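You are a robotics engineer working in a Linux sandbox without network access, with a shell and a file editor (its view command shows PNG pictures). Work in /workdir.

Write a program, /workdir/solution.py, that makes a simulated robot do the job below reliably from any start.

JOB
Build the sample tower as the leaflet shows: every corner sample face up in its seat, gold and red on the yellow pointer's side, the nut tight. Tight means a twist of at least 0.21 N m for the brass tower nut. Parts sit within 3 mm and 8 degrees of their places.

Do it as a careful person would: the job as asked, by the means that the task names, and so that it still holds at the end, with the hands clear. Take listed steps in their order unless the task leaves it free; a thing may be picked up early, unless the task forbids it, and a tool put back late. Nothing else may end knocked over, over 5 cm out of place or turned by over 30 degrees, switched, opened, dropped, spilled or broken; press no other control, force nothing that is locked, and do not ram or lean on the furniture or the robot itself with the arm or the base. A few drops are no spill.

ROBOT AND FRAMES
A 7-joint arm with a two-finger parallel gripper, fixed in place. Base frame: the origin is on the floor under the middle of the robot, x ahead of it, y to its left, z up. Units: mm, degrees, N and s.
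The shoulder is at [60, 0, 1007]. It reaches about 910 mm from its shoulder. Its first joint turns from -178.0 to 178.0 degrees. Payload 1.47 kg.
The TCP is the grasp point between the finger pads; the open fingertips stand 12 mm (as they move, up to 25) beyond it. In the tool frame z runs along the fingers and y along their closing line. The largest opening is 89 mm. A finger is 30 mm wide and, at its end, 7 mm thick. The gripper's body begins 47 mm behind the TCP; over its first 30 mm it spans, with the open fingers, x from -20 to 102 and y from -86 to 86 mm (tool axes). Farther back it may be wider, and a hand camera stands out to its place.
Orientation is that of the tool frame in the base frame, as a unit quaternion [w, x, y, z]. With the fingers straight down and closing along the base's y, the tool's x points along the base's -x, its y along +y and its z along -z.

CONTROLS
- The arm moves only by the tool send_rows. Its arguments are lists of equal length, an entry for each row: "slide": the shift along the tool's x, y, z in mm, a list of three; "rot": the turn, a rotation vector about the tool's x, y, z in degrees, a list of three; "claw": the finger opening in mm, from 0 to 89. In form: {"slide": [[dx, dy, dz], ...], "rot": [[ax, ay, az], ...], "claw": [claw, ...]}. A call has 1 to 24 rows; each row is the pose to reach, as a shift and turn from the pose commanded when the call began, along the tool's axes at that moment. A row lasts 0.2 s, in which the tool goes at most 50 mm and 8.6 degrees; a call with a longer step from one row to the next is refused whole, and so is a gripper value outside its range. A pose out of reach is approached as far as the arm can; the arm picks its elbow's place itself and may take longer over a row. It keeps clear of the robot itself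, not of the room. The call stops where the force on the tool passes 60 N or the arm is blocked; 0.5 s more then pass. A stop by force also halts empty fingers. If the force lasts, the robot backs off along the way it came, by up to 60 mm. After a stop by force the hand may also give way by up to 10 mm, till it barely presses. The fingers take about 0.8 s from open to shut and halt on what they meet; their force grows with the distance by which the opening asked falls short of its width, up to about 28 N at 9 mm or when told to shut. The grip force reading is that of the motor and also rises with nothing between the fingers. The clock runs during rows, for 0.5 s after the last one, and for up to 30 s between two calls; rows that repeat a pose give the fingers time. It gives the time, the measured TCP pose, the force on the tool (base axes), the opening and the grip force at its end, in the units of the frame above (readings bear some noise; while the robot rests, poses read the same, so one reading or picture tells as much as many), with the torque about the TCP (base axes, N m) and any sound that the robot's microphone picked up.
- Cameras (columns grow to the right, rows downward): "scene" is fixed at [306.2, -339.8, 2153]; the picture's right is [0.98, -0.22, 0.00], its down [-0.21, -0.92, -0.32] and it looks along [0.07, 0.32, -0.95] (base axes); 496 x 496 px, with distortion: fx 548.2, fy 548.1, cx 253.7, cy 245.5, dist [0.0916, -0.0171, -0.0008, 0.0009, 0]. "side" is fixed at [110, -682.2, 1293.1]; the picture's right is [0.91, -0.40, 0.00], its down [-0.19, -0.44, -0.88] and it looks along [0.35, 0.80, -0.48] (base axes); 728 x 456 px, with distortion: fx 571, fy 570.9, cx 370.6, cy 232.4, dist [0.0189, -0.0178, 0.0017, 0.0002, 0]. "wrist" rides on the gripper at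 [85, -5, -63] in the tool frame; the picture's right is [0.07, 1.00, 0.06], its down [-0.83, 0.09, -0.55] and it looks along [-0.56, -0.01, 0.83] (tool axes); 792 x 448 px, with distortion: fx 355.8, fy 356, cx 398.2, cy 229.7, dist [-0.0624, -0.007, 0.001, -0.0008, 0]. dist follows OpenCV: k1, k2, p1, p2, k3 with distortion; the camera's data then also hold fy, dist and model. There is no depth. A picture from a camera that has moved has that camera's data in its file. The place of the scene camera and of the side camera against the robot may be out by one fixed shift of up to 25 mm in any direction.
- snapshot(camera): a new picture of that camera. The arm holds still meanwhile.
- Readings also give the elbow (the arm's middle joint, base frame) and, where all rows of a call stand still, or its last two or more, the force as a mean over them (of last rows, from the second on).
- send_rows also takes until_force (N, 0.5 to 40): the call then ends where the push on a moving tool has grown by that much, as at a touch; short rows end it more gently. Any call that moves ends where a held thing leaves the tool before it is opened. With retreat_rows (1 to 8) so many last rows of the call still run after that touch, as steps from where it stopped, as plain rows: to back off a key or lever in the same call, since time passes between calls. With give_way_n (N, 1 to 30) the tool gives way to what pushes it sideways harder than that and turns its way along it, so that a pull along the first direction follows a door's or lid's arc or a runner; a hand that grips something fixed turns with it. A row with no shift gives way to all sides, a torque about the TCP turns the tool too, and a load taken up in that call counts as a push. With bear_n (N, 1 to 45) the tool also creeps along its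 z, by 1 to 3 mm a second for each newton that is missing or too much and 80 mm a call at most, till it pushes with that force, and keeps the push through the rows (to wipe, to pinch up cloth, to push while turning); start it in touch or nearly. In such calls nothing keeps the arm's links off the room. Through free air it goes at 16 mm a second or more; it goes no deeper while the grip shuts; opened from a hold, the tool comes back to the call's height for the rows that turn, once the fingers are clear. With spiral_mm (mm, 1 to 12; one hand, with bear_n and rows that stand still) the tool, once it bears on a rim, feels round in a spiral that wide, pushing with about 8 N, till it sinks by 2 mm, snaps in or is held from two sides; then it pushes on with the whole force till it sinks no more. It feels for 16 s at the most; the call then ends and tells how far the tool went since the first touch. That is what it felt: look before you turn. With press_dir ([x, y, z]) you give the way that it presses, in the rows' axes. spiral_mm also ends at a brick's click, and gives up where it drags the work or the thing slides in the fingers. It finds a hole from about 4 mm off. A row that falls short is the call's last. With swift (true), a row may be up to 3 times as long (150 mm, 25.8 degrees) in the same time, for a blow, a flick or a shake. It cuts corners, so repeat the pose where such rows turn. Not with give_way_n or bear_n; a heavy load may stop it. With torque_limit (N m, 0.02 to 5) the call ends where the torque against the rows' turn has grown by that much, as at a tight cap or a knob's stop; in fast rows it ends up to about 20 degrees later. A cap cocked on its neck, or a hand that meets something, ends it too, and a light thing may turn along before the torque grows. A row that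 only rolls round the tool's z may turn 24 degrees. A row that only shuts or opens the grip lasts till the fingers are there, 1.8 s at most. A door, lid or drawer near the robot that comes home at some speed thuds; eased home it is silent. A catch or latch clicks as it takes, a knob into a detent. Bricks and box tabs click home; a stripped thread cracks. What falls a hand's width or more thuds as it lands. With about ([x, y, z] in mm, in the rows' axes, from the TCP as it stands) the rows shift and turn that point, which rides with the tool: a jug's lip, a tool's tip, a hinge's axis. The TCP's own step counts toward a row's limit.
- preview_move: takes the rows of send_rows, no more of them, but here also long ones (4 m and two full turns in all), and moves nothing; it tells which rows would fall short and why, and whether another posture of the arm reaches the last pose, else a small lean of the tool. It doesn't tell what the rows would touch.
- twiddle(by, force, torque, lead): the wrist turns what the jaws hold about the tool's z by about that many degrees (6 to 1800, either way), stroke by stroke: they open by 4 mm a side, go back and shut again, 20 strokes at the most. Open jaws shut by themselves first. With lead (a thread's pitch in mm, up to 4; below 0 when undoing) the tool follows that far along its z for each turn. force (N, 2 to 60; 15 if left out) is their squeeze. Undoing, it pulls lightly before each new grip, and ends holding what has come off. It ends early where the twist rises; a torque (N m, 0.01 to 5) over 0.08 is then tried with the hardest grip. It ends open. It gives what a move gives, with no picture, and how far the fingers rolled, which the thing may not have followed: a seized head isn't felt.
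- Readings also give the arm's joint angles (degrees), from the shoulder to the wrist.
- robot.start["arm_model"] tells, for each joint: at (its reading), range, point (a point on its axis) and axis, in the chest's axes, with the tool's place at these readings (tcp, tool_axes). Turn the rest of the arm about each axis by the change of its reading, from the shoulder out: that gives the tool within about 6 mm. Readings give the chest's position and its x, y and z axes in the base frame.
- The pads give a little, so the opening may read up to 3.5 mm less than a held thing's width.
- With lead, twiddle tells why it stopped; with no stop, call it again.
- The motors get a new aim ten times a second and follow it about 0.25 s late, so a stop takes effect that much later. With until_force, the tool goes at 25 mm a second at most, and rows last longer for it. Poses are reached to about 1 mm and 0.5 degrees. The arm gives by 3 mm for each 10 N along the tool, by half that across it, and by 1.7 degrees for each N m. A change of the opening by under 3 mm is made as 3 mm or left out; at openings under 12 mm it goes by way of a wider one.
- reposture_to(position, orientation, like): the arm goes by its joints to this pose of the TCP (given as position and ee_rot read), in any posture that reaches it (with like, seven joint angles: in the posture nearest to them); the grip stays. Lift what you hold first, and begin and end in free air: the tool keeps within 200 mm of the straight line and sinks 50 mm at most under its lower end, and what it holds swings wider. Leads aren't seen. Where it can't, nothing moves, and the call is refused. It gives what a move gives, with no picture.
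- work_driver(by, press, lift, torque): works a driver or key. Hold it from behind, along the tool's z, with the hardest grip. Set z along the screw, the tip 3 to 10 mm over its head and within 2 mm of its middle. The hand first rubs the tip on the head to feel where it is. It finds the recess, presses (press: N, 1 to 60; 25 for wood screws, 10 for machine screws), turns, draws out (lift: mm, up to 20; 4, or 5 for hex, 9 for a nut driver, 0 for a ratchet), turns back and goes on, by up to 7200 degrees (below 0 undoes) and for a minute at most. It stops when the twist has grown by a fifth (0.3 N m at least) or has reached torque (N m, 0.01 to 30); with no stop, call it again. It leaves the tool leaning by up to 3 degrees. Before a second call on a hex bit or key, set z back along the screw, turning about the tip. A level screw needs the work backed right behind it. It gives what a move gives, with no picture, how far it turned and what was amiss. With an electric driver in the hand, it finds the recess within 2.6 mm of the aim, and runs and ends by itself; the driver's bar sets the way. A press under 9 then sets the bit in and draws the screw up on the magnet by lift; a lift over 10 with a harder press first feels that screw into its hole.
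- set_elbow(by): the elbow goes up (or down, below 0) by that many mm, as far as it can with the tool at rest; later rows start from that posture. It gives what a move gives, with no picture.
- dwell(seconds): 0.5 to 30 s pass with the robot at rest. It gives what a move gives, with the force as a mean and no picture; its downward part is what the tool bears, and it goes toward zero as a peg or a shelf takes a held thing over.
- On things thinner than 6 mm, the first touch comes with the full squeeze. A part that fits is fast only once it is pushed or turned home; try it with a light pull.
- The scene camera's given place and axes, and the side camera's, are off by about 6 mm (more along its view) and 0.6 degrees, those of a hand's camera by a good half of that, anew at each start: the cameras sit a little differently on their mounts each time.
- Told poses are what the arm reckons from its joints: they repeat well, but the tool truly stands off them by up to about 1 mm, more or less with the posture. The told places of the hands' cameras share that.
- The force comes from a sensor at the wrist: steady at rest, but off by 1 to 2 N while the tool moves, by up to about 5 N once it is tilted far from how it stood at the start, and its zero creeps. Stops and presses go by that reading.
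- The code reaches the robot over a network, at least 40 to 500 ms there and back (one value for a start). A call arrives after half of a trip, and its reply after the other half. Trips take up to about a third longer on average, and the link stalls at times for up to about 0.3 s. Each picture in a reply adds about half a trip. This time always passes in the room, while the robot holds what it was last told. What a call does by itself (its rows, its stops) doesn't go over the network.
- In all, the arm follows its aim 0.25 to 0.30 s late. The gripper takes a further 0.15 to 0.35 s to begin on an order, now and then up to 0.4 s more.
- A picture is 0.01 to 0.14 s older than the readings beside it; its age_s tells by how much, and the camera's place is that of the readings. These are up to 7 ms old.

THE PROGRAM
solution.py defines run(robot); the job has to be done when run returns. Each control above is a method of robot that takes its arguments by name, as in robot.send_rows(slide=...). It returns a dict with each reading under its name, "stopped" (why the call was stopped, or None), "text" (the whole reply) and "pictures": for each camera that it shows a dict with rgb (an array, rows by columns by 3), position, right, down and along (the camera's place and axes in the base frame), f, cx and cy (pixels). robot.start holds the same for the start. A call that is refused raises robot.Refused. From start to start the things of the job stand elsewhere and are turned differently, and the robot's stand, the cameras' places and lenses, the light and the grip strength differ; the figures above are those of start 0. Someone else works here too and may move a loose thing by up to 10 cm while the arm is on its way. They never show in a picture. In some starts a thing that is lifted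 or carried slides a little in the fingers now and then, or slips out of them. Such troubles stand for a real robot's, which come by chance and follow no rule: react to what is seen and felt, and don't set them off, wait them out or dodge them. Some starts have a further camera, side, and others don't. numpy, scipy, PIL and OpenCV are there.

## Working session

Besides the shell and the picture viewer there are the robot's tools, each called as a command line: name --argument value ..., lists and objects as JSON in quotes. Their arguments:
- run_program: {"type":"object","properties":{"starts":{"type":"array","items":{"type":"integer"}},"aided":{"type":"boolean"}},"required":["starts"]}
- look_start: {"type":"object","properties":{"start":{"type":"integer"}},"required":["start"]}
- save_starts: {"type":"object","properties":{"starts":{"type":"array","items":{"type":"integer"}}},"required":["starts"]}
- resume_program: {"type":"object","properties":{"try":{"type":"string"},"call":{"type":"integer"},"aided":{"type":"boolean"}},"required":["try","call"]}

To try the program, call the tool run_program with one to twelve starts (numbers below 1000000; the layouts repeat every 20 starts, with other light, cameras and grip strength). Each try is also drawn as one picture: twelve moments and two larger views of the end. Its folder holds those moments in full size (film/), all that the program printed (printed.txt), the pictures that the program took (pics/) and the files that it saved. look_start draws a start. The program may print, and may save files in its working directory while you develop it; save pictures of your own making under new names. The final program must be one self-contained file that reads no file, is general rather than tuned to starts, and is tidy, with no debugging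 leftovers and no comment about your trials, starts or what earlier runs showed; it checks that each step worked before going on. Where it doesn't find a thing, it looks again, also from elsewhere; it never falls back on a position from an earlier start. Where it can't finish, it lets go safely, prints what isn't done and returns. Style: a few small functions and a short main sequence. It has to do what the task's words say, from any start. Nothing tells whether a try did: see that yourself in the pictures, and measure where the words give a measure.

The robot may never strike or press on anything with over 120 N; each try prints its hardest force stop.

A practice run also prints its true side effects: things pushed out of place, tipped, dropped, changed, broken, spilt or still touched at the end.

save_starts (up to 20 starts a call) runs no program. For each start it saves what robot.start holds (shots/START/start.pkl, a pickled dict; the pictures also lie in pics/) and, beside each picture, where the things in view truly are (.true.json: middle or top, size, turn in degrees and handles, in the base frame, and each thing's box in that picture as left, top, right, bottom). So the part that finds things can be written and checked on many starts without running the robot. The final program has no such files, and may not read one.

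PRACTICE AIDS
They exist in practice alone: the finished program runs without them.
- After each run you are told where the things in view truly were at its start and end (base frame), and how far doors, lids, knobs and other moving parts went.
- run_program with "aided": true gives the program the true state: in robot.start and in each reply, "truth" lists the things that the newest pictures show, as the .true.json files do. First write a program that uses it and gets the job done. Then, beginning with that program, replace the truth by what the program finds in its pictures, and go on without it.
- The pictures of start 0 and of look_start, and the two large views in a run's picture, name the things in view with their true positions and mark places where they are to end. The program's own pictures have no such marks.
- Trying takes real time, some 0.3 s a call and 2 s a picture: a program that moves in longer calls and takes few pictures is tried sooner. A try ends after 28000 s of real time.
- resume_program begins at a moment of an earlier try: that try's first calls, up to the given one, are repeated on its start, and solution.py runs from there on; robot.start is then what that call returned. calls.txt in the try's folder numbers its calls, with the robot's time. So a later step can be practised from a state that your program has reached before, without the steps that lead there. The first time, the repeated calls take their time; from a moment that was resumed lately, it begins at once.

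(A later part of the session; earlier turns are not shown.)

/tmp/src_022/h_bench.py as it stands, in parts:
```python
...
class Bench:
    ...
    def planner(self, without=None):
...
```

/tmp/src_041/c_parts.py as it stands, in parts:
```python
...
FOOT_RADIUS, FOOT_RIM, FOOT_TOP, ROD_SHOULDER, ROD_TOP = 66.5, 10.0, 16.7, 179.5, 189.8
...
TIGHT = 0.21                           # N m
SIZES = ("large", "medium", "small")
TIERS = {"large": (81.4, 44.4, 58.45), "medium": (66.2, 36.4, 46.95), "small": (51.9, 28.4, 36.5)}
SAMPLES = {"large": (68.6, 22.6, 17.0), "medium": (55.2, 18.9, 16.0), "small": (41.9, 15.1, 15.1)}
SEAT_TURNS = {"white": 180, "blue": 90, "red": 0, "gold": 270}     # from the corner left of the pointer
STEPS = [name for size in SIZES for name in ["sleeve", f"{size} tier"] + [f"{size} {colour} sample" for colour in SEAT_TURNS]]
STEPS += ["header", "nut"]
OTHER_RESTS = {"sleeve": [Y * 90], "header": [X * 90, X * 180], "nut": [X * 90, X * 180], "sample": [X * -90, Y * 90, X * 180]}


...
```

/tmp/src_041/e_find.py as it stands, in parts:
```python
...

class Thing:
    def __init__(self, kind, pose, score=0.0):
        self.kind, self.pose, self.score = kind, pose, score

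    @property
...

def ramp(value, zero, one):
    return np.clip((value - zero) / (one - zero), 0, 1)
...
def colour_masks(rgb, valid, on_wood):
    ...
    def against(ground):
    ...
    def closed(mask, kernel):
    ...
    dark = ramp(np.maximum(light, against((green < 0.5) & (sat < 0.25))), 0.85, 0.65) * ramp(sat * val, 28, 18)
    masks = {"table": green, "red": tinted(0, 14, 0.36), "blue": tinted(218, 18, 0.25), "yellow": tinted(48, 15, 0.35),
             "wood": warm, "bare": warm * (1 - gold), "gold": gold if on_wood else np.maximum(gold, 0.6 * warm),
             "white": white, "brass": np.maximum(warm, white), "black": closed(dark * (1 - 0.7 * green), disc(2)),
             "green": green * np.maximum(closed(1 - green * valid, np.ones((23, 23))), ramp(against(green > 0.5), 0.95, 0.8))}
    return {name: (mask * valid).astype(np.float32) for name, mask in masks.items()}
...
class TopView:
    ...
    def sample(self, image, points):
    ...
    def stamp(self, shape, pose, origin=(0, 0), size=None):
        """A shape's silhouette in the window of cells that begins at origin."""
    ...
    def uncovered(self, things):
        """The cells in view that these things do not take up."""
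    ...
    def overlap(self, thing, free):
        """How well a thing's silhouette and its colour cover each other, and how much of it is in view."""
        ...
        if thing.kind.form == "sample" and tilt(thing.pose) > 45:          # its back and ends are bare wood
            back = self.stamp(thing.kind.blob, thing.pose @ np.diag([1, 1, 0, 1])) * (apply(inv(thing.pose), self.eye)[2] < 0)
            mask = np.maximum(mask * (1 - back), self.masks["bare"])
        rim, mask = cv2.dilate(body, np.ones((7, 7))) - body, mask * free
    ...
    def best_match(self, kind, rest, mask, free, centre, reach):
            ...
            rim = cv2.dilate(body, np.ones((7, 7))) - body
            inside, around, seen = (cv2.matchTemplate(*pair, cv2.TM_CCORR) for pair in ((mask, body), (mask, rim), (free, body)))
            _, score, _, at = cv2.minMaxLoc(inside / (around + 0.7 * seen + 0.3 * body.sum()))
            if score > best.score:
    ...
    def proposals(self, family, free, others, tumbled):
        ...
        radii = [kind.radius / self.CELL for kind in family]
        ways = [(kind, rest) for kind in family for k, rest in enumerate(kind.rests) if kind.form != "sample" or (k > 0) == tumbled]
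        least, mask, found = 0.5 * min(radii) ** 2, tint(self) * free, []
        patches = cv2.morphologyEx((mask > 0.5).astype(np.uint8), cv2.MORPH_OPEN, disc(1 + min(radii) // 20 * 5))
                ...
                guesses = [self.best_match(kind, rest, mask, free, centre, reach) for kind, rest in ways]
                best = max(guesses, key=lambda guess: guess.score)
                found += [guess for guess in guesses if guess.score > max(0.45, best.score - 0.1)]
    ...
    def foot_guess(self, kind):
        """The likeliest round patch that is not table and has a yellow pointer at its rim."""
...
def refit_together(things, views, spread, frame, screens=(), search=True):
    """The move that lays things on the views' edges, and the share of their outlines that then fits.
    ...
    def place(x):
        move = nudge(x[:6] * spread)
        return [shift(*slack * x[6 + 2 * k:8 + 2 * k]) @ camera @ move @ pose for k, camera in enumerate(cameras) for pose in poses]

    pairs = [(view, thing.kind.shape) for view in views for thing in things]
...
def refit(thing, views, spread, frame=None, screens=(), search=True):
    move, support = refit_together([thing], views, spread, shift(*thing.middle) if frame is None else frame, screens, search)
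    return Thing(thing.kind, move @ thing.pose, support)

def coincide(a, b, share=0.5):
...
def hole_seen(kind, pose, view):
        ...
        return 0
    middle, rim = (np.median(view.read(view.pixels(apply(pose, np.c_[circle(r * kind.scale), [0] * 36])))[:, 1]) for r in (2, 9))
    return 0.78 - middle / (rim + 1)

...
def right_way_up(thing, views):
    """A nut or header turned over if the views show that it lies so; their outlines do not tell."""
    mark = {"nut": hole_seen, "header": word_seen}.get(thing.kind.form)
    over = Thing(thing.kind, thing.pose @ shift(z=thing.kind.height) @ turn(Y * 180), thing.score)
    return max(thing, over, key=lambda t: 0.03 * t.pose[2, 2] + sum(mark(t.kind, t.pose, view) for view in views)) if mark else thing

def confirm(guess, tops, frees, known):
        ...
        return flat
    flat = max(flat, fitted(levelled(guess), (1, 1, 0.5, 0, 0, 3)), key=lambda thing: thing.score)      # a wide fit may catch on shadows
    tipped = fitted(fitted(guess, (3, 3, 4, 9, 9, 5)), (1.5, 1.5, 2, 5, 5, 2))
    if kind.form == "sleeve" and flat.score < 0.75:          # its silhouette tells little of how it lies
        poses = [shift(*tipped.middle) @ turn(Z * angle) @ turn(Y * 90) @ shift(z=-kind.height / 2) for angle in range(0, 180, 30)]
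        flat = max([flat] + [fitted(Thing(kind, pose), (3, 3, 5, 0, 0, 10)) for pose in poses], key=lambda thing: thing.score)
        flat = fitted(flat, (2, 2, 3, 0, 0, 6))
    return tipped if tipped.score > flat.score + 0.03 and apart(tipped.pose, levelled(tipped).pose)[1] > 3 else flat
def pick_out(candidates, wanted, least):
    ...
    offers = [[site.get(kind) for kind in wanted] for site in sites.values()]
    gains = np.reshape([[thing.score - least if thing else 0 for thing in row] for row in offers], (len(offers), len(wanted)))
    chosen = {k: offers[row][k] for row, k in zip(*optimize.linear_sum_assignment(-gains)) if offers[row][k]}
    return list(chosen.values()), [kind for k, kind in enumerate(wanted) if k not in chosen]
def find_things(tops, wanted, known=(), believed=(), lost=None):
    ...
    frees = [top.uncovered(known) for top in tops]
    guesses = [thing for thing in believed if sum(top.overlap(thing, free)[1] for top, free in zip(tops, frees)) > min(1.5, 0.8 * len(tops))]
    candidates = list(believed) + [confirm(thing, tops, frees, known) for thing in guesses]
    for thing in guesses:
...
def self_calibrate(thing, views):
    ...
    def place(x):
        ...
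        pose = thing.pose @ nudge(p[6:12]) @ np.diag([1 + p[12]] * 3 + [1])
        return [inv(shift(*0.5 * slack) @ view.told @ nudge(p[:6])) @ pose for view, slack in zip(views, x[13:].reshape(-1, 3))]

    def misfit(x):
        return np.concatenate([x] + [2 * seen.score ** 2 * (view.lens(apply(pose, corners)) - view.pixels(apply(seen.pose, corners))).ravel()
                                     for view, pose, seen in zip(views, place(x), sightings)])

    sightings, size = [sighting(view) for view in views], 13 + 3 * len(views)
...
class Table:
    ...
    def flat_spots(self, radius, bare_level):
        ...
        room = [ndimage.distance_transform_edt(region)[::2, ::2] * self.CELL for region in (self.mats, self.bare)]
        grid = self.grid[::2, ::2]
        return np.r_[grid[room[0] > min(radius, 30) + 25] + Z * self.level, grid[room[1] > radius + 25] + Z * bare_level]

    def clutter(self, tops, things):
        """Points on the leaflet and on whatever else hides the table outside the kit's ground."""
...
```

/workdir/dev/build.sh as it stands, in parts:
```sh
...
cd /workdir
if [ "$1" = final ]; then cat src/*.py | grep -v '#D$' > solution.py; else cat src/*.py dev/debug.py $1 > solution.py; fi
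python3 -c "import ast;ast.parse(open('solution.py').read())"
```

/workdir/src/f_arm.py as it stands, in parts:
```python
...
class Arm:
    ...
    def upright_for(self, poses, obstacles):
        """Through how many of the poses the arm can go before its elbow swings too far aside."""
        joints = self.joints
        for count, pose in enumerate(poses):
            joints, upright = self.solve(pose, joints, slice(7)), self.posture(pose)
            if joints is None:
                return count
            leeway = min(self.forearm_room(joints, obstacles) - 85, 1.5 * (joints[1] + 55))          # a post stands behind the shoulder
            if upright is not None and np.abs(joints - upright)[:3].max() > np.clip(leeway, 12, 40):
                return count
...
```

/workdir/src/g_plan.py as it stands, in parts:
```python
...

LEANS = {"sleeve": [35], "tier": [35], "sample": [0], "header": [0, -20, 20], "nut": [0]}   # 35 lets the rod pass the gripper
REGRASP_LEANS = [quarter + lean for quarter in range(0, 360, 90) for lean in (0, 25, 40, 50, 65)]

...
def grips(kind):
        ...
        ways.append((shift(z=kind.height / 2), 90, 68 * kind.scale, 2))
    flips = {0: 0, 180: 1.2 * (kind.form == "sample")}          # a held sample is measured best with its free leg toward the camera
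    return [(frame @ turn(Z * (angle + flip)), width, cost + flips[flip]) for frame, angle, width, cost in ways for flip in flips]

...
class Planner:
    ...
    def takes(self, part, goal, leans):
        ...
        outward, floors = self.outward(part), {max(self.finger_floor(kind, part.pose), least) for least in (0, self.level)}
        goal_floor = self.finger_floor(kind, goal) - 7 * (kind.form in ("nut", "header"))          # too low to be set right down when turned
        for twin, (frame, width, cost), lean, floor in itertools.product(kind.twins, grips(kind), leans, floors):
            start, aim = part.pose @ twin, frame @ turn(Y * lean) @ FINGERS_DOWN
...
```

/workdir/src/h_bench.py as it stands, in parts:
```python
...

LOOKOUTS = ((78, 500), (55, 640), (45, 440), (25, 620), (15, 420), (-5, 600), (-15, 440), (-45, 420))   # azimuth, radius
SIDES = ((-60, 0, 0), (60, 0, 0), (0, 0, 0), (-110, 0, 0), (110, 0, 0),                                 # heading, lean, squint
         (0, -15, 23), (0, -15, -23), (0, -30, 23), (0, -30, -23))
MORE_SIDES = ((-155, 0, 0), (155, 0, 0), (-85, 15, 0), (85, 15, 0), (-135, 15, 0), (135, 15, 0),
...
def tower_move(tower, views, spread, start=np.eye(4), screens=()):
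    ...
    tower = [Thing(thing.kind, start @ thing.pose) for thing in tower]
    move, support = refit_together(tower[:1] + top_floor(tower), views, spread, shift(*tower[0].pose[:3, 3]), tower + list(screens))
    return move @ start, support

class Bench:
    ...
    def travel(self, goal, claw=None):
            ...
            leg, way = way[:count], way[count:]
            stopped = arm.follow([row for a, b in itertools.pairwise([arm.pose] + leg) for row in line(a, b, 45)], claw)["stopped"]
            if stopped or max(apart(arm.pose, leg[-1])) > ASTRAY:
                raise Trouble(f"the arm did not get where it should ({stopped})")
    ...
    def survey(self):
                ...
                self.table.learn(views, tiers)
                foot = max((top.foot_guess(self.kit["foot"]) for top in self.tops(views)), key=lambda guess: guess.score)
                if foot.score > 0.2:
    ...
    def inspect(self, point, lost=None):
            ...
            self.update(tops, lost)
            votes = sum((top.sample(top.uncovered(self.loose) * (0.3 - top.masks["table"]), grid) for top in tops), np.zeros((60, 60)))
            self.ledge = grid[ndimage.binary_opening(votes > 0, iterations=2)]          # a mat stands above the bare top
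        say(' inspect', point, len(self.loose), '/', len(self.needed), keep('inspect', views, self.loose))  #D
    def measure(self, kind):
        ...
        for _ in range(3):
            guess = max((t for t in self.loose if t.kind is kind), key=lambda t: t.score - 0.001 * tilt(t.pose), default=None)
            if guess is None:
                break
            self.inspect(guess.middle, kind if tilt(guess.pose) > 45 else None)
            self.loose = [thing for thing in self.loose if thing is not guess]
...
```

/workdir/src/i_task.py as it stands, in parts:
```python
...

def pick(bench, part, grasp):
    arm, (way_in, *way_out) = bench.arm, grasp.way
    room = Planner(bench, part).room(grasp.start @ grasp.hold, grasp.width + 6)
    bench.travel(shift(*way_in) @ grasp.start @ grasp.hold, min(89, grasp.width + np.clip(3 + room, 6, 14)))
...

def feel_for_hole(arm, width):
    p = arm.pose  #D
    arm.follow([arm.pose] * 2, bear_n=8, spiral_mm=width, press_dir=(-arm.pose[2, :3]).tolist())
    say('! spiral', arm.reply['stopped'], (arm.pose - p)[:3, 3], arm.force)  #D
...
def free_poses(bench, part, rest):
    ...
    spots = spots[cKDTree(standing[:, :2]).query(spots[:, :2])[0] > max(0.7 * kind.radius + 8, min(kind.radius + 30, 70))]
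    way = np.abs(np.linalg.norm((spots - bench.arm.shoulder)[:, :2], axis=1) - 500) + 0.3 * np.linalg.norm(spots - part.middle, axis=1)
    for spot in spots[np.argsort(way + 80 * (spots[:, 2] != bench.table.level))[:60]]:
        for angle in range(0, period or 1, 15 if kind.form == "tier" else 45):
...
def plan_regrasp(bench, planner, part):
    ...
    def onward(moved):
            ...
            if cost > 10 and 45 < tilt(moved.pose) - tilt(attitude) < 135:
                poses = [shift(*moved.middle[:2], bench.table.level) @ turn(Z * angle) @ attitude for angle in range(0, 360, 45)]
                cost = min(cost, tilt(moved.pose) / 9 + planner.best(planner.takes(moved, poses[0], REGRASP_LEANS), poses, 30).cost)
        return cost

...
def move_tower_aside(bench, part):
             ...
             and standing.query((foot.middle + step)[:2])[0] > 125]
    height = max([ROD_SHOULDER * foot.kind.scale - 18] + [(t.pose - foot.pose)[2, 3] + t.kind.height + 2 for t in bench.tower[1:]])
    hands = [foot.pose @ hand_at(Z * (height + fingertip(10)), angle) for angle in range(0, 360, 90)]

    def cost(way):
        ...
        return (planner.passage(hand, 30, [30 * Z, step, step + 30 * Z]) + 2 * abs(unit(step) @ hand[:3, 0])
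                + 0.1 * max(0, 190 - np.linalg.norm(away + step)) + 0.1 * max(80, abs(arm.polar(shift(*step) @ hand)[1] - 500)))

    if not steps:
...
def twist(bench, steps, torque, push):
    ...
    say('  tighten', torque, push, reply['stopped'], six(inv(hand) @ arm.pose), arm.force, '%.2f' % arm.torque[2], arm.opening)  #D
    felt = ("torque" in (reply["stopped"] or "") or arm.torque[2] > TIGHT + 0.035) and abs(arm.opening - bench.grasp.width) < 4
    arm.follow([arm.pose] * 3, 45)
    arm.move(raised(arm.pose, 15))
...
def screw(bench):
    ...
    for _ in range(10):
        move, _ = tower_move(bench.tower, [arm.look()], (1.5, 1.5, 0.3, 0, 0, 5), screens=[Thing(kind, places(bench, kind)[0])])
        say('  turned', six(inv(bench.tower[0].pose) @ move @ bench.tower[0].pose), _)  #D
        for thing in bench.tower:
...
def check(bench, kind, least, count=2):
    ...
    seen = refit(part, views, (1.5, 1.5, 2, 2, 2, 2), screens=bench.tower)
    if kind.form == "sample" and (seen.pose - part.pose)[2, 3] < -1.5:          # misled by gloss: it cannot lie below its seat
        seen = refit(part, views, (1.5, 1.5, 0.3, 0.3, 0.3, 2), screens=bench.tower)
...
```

```bash
cd /workdir && rm -rf /tmp/src_pre && cp -r src /tmp/src_pre && python3 - <<'E'
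import sys; sys.path.insert(0,'dev')
from ed import *
rep('c_parts.py','''STEPS = [name for size in SIZES for name in ["sleeve", f"{size} tier"] + [f"{size} {colour} sample" for colour in SEAT_TURNS]]
STEPS += ["header", "nut"]
OTHER_RESTS = {"sleeve": [Y * 90], "header": [X * 90, X * 180], "nut": [X * 90, X * 180], "sample": [X * -90, Y * 90, X * 180]}
''','''FLOORS = [["sleeve", f"{size} tier"] + [f"{size} {colour} sample" for colour in SEAT_TURNS] for size in SIZES]
STEPS = sum(FLOORS, []) + ["header", "nut"]
OTHER_RESTS = {"sleeve": [Y * 90], "header": [X * 90, X * 180], "nut": [X * 90, X * 180],
               "sample": [X * -90, Y * 90, X * 180]}
''','''TIERS = {''','''# a tier's half side, fence length and stop corner; a sample's leg length, width and height
TIERS = {''')
rep('e_find.py','''    masks = {"table": green,''','''    island = np.maximum(closed(1 - green * valid, np.ones((23, 23))), ramp(against(green > 0.5), 0.95, 0.8))
    masks = {"table": green,''',
'''green * np.maximum(closed(1 - green * valid, np.ones((23, 23))), ramp(against(green > 0.5), 0.95, 0.8))}''','''green * island}''',
'''            back = self.stamp(thing.kind.blob, thing.pose @ np.diag([1, 1, 0, 1])) * (apply(inv(thing.pose), self.eye)[2] < 0)
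''','''            from_behind = apply(inv(thing.pose), self.eye)[2] < 0
            back = self.stamp(thing.kind.blob, thing.pose @ np.diag([1, 1, 0, 1])) * from_behind
''',
'''            inside, around, seen = (cv2.matchTemplate(*pair, cv2.TM_CCORR) for pair in ((mask, body), (mask, rim), (free, body)))
''','''            pairs = (mask, body), (mask, rim), (free, body)
            inside, around, seen = (cv2.matchTemplate(*pair, cv2.TM_CCORR) for pair in pairs)
''',
'''for k, rest in enumerate(kind.rests) if kind.form != "sample" or (k > 0) == tumbled]''','''for k, rest in enumerate(kind.rests)
                if kind.form != "sample" or (k > 0) == tumbled]''',
'''@ camera @ move @ pose for k, camera in enumerate(cameras) for pose in poses]''','''@ camera @ move @ pose
                for k, camera in enumerate(cameras) for pose in poses]''',
'''    move, support = refit_together([thing], views, spread, shift(*thing.middle) if frame is None else frame, screens, search)
''','''    frame = shift(*thing.middle) if frame is None else frame
    move, support = refit_together([thing], views, spread, frame, screens, search)
''',
'''    middle, rim = (np.median(view.read(view.pixels(apply(pose, np.c_[circle(r * kind.scale), [0] * 36])))[:, 1]) for r in (2, 9))
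''','''    rings = (apply(pose, np.c_[circle(radius * kind.scale), [0] * 36]) for radius in (2, 9))
    middle, rim = (np.median(view.read(view.pixels(ring))[:, 1]) for ring in rings)
''',
'''    mark = {"nut": hole_seen, "header": word_seen}.get(thing.kind.form)
''','''    def evidence(way):
        return 0.03 * way.pose[2, 2] + sum(mark(way.kind, way.pose, view) for view in views)

    mark = {"nut": hole_seen, "header": word_seen}.get(thing.kind.form)
''',
'''key=lambda t: 0.03 * t.pose[2, 2] + sum(mark(t.kind, t.pose, view) for view in views)) if mark''','''key=evidence) if mark''',
'''    flat = max(flat, fitted(levelled(guess), (1, 1, 0.5, 0, 0, 3)), key=lambda thing: thing.score)      # a wide fit may catch on shadows
''','''    flat = likeliest([flat, fitted(levelled(guess), (1, 1, 0.5, 0, 0, 3))])    # a wide fit may catch on shadows
''',
'''        poses = [shift(*tipped.middle) @ turn(Z * angle) @ turn(Y * 90) @ shift(z=-kind.height / 2) for angle in range(0, 180, 30)]
        flat = max([flat] + [fitted(Thing(kind, pose), (3, 3, 5, 0, 0, 10)) for pose in poses], key=lambda thing: thing.score)
''','''        lying = turn(Y * 90) @ shift(z=-kind.height / 2)
        poses = [shift(*tipped.middle) @ turn(Z * angle) @ lying for angle in range(0, 180, 30)]
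        flat = likeliest([flat] + [fitted(Thing(kind, pose), (3, 3, 5, 0, 0, 10)) for pose in poses])
''',
'''best = max(guesses, key=lambda guess: guess.score)''','''best = likeliest(guesses)''',
'''def ramp(value, zero, one):''','''def likeliest(things):
    return max(things, key=lambda thing: thing.score)


def ramp(value, zero, one):''',
'''    gains = np.reshape([[thing.score - least if thing else 0 for thing in row] for row in offers], (len(offers), len(wanted)))
''','''    gains = [[thing.score - least if thing else 0 for thing in row] for row in offers]
    gains = np.reshape(gains, (len(offers), len(wanted)))
''',
'''    guesses = [thing for thing in believed if sum(''','''    guesses = [thing for thing in believed
               if sum(''',
'''nudge(p[:6])) @ pose for view, slack in''','''nudge(p[:6])) @ pose
                for view, slack in''',
'''        return np.concatenate([x] + [2 * seen.score ** 2 * (view.lens(apply(pose, corners)) - view.pixels(apply(seen.pose, corners))).ravel()
                                     for view, pose, seen in zip(views, place(x), sightings)])
''','''        misses = [2 * seen.score ** 2 * (view.lens(apply(pose, corners)) - view.pixels(apply(seen.pose, corners)))
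                  for view, pose, seen in zip(views, place(x), sightings)]
        return np.r_[x, np.ravel(misses)]
''',
'''class Thing:
''','''class Thing:
    """A part of some kind at a pose, with a score of how well the pictures bear it out."""

''')
rep('f_arm.py','''            leeway = min(self.forearm_room(joints, obstacles) - 85, 1.5 * (joints[1] + 55))          # a post stands behind the shoulder
''','''            leeway = min(self.forearm_room(joints, obstacles) - 85, 1.5 * (joints[1] + 55))
''','''        """Through how many of the poses the arm can go before its elbow swings too far aside."""
''','''        """Through how many of the poses the arm can go before its elbow swings too far aside.

        It may swing less near the rod, and where it leans back toward the robot's post.
        """
''')
rep('g_plan.py','''LEANS = {"sleeve": [35], "tier": [35], "sample": [0], "header": [0, -20, 20], "nut": [0]}   # 35 lets the rod pass the gripper
''','''# the hand's leans against a part on the tower; 35 lets the rod pass the gripper
LEANS = {"sleeve": [35], "tier": [35], "sample": [0], "header": [0, -20, 20], "nut": [0]}
''',
'''    flips = {0: 0, 180: 1.2 * (kind.form == "sample")}          # a held sample is measured best with its free leg toward the camera
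    return [(frame @ turn(Z * (angle + flip)), width, cost + flips[flip]) for frame''','''    flips = {0: 0, 180: 1.2 * (kind.form == "sample")}    # a sample shows best with its free leg toward the camera
    return [(frame @ turn(Z * (angle + flip)), width, cost + flips[flip])
            for frame''',
'''        goal_floor = self.finger_floor(kind, goal) - 7 * (kind.form in ("nut", "header"))          # too low to be set right down when turned
''','''        hover = 7 * (kind.form in ("nut", "header"))    # these are too low to be set right down when turned
        goal_floor = self.finger_floor(kind, goal) - hover
''')
rep('h_bench.py','''LOOKOUTS = ((78, 500), (55, 640), (45, 440), (25, 620), (15, 420), (-5, 600), (-15, 440), (-45, 420))   # azimuth, radius
SIDES = ((-60, 0, 0), (60, 0, 0), (0, 0, 0), (-110, 0, 0), (110, 0, 0),                                 # heading, lean, squint
''','''# lookouts as azimuth and radius; the sides from which to look closely as the hand's heading, lean and squint
LOOKOUTS = ((78, 500), (55, 640), (45, 440), (25, 620), (15, 420), (-5, 600), (-15, 440), (-45, 420))
SIDES = ((-60, 0, 0), (60, 0, 0), (0, 0, 0), (-110, 0, 0), (110, 0, 0),
''',
'''    move, support = refit_together(tower[:1] + top_floor(tower), views, spread, shift(*tower[0].pose[:3, 3]), tower + list(screens))
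''','''    frame = shift(*tower[0].pose[:3, 3])
    move, support = refit_together(tower[:1] + top_floor(tower), views, spread, frame, tower + list(screens))
''',
'''            stopped = arm.follow([row for a, b in itertools.pairwise([arm.pose] + leg) for row in line(a, b, 45)], claw)["stopped"]
''','''            rows = [row for a, b in itertools.pairwise([arm.pose] + leg) for row in line(a, b, 45)]
            stopped = arm.follow(rows, claw)["stopped"]
''',
'''            votes = sum((top.sample(top.uncovered(self.loose) * (0.3 - top.masks["table"]), grid) for top in tops), np.zeros((60, 60)))
''','''            votes = np.zeros(grid.shape[:2])
            for top in tops:
                votes += top.sample(top.uncovered(self.loose) * (0.3 - top.masks["table"]), grid)
''',
'''            guess = max((t for t in self.loose if t.kind is kind), key=lambda t: t.score - 0.001 * tilt(t.pose), default=None)
            if guess is None:
                break
''','''            guesses = [thing for thing in self.loose if thing.kind is kind]
            if not guesses:
                break
            guess = max(guesses, key=lambda thing: thing.score - 0.001 * tilt(thing.pose))
''',
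'''foot = max((top.foot_guess(self.kit["foot"]) for top in self.tops(views)), key=lambda guess: guess.score)''','''foot = likeliest(top.foot_guess(self.kit["foot"]) for top in self.tops(views))''')
rep('i_task.py','''    way = np.abs(np.linalg.norm((spots - bench.arm.shoulder)[:, :2], axis=1) - 500) + 0.3 * np.linalg.norm(spots - part.middle, axis=1)
''','''    reach = np.linalg.norm((spots - bench.arm.shoulder)[:, :2], axis=1)
    way = np.abs(reach - 500) + 0.3 * np.linalg.norm(spots - part.middle, axis=1)
''',
'''                poses = [shift(*moved.middle[:2], bench.table.level) @ turn(Z * angle) @ attitude for angle in range(0, 360, 45)]
                cost = min(cost, tilt(moved.pose) / 9 + planner.best(planner.takes(moved, poses[0], REGRASP_LEANS), poses, 30).cost)
''','''                spot = shift(*moved.middle[:2], bench.table.level)
                poses = [spot @ turn(Z * angle) @ attitude for angle in range(0, 360, 45)]
                turning = planner.best(planner.takes(moved, poses[0], REGRASP_LEANS), poses, 30)
                cost = min(cost, tilt(moved.pose) / 9 + turning.cost)
''',
'''    height = max([ROD_SHOULDER * foot.kind.scale - 18] + [(t.pose - foot.pose)[2, 3] + t.kind.height + 2 for t in bench.tower[1:]])
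''','''    heights = [(thing.pose - foot.pose)[2, 3] + thing.kind.height + 2 for thing in bench.tower[1:]]
    height = max(heights + [ROD_SHOULDER * foot.kind.scale - 18])
''',
'''np.linalg.norm(away + step)) + 0.1 * max(80,''','''np.linalg.norm(away + step))
                + 0.1 * max(80,''',
'''    felt = ("torque" in (reply["stopped"] or "") or arm.torque[2] > TIGHT + 0.035) and abs(arm.opening - bench.grasp.width) < 4
''','''    gripped = abs(arm.opening - bench.grasp.width) < 4
    felt = gripped and ("torque" in (reply["stopped"] or "") or arm.torque[2] > TIGHT + 0.035)
''',
'''        move, _ = tower_move(bench.tower, [arm.look()], (1.5, 1.5, 0.3, 0, 0, 5), screens=[Thing(kind, places(bench, kind)[0])])
''','''        nut = Thing(kind, places(bench, kind)[0])
        move, _ = tower_move(bench.tower, [arm.look()], (1.5, 1.5, 0.3, 0, 0, 5), screens=[nut])
''',
'''          # misled by gloss: it cannot lie below its seat''','''    # it cannot lie below its seat''',
'''def pick(bench, part, grasp):
''','''def pick(bench, part, grasp):
    """Takes a last look at a part from just above it, grips it and lifts it."""
''',
'''def feel_for_hole(arm, width):
''','''def feel_for_hole(arm, width):
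    """Presses the held part down lightly and feels round till it sinks."""
''')
import re,glob
for f in glob.glob('src/*.py'):
    s=open(f).read()
    if not f.endswith(('c_parts.py',)): s=re.sub(r'^(    .*\S) {5,}# ',r'\1    # ',s,flags=re.M)
    open(f,'w').write(s)
E
dev/build.sh final && python3 dev/lint.py; awk 'length>120{print NR": "$0}' solution.py; grep -n "search" solution.py | grep -v '"""'
```

```text
undefined ['np']
1796 lines; >140: [] >120: 15
629:     upright = min((swing(thing.pose[:3, :3] @ attitude[2, :3], Z) for attitude, _ in thing.kind.rests), key=np.linalg.norm)
682:         thing.score = (thing.score + allowance * np.mean([tops[k].overlap(thing, frees[k])[0] for k in best])) / 2 - doubt
820:         return np.r_[grid[room[0] > min(radius, 30) + 25] + Z * self.level, grid[room[1] > radius + 25] + Z * bare_level]
876:         self.pose = shift(*reply["position"]) @ turn(unit(np.array(v)) * 2 * np.degrees(np.arctan2(np.linalg.norm(v), w)))
1104:         """The ways to pick a part up that can leave it in the goal's attitude, with these leans of the hand against it."""
1106:         outward, floors = self.outward(part), {max(self.finger_floor(kind, part.pose), least) for least in (0, self.level)}
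1117:                     cost += 8 * ramp(depth, 2, -2) + 0.3 * (lean != leans[0]) + self.passage(aims[0] @ back, width + 6, way)
1178:         """Poses that lead over a goal, clear of the parts and the rod; a held part stays low till it nears the tower."""
1315:             found = [thing for thing in find_things(tops, [kind], floor[1:], there, lost) if coincide(thing, floor[0], 0.3)]
1384:                 starts = [shift(x, y) for x in range(-100, 101, 20) for y in range(-100, 101, 20) if np.hypot(x, y) < 115]
1482:     standing = np.vstack([thing.points for thing in bench.loose + bench.tower if thing is not part] + [bench.clutter])[::2]
1484:     spots = spots[cKDTree(standing[:, :2]).query(spots[:, :2])[0] > max(0.7 * kind.radius + 8, min(kind.radius + 30, 70))]
1512:                 best = min(best, grasp._replace(cost=grasp.cost + onward(Thing(part.kind, pose))), key=lambda way: way.cost)
1667:     reply = arm.follow([arm.pose @ turn(Z * max(0, 2 * k)) for k in range(-3, steps + 1)], bear_n=push, torque_limit=torque)
1704:         beside = np.linalg.norm(part.middle - bench.tower[0].pose[:3, 3]) < 175 and part.middle[2] < bench.table.level + 30
379:def fit(pairs, place, size, search=True, screens=(), start=None):
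386:    for reach in (20, 3, 3, 2.5) if search else (3, 3, 2.5):
593:def refit_together(things, views, spread, frame, screens=(), search=True):
609:    x, support = fit(pairs, place, 6 + 2 * len(views), search, screens)
613:def refit(thing, views, spread, frame=None, screens=(), search=True):
615:    move, support = refit_together([thing], views, spread, frame, screens, search)
725:        searches = [([kind for kind in dict.fromkeys(missing) if kind.colour == colour], False)
727:        for family, tumbled in searches + [([lost], True)] * (lost in missing and lost.form == "sample"):
1339:    def search(self, kind):
1358:        for _ in self.search(kind):
```

```bash
cd /workdir && python3 - <<'E'
import sys; sys.path.insert(0,'dev')
from ed import *
rep('e_find.py','''    upright = min((swing(thing.pose[:3, :3] @ attitude[2, :3], Z) for attitude, _ in thing.kind.rests), key=np.linalg.norm)
''','''    swings = [swing(thing.pose[:3, :3] @ attitude[2, :3], Z) for attitude, _ in thing.kind.rests]
    upright = min(swings, key=np.linalg.norm)
''',
'''        thing.score = (thing.score + allowance * np.mean([tops[k].overlap(thing, frees[k])[0] for k in best])) / 2 - doubt
''','''        colour = np.mean([tops[k].overlap(thing, frees[k])[0] for k in best])
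        thing.score = (thing.score + allowance * colour) / 2 - doubt
''',
'''        grid = self.grid[::2, ::2]
        return np.r_[grid[room[0] > min(radius, 30) + 25] + Z * self.level, grid[room[1] > radius + 25] + Z * bare_level]
''','''        grid = self.grid[::2, ::2]
        on_mats, on_top = grid[room[0] > min(radius, 30) + 25], grid[room[1] > radius + 25]
        return np.r_[on_mats + Z * self.level, on_top + Z * bare_level]
''',
'frame, screens=(), search=True):','frame, screens=()):','6 + 2 * len(views), search, screens)','6 + 2 * len(views), screens=screens)',
'frame=None, screens=(), search=True):','frame=None, screens=()):','spread, frame, screens, search)','spread, frame, screens)')
rep('f_arm.py','''        self.pose = shift(*reply["position"]) @ turn(unit(np.array(v)) * 2 * np.degrees(np.arctan2(np.linalg.norm(v), w)))
''','''        angle = 2 * np.degrees(np.arctan2(np.linalg.norm(v), w))
        self.pose = shift(*reply["position"]) @ turn(unit(np.array(v)) * angle)
''')
rep('g_plan.py','''"""The ways to pick a part up that can leave it in the goal's attitude, with these leans of the hand against it."""''','''"""The ways to pick a part up, with these leans of the hand, that can leave it in the goal's attitude."""''',
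'''        outward, floors = self.outward(part), {max(self.finger_floor(kind, part.pose), least) for least in (0, self.level)}
''','''        outward = self.outward(part)
        floors = {max(self.finger_floor(kind, part.pose), least) for least in (0, self.level)}
''',
'''                    cost += 8 * ramp(depth, 2, -2) + 0.3 * (lean != leans[0]) + self.passage(aims[0] @ back, width + 6, way)
''','''                    cost += 8 * ramp(depth, 2, -2) + 0.3 * (lean != leans[0])
                    cost += self.passage(aims[0] @ back, width + 6, way)
''')
rep('h_bench.py','''"""Poses that lead over a goal, clear of the parts and the rod; a held part stays low till it nears the tower."""''','''"""Poses that lead over a goal, clear of the parts and the rod; a held part stays low till near the tower."""''',
'''            found = [thing for thing in find_things(tops, [kind], floor[1:], there, lost) if coincide(thing, floor[0], 0.3)]
            self.loose = found + [''','''            found = find_things(tops, [kind], floor[1:], there, lost)
            found = [thing for thing in found if coincide(thing, floor[0], 0.3)]
            self.loose = found + [''',
'''                starts = [shift(x, y) for x in range(-100, 101, 20) for y in range(-100, 101, 20) if np.hypot(x, y) < 115]
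''','''                steps = range(-100, 101, 20)
                starts = [shift(x, y) for x in steps for y in steps if np.hypot(x, y) < 115]
''')
rep('i_task.py','''    standing = np.vstack([thing.points for thing in bench.loose + bench.tower if thing is not part] + [bench.clutter])[::2]
''','''    others = [thing.points for thing in bench.loose + bench.tower if thing is not part]
    standing = np.vstack(others + [bench.clutter])[::2]
''',
'''    spots = spots[cKDTree(standing[:, :2]).query(spots[:, :2])[0] > max(0.7 * kind.radius + 8, min(kind.radius + 30, 70))]
''','''    room = cKDTree(standing[:, :2]).query(spots[:, :2])[0]
    spots = spots[room > max(0.7 * kind.radius + 8, min(kind.radius + 30, 70))]
''',
'''                best = min(best, grasp._replace(cost=grasp.cost + onward(Thing(part.kind, pose))), key=lambda way: way.cost)
''','''                grasp = grasp._replace(cost=grasp.cost + onward(Thing(part.kind, pose)))
                best = min(best, grasp, key=lambda way: way.cost)
''',
'''    reply = arm.follow([arm.pose @ turn(Z * max(0, 2 * k)) for k in range(-3, steps + 1)], bear_n=push, torque_limit=torque)
''','''    rows = [arm.pose @ turn(Z * max(0, 2 * k)) for k in range(-3, steps + 1)]
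    reply = arm.follow(rows, bear_n=push, torque_limit=torque)
''',
'''        beside = np.linalg.norm(part.middle - bench.tower[0].pose[:3, 3]) < 175 and part.middle[2] < bench.table.level + 30
''','''        low = part.middle[2] < bench.table.level + 30
        beside = low and np.linalg.norm(part.middle - bench.tower[0].pose[:3, 3]) < 175
''')
E
dev/build.sh final && python3 dev/lint.py; dev/build.sh
cp -r src /tmp/src_043
```

```text
undefined ['np']
1809 lines; >140: [] >120: 0
```

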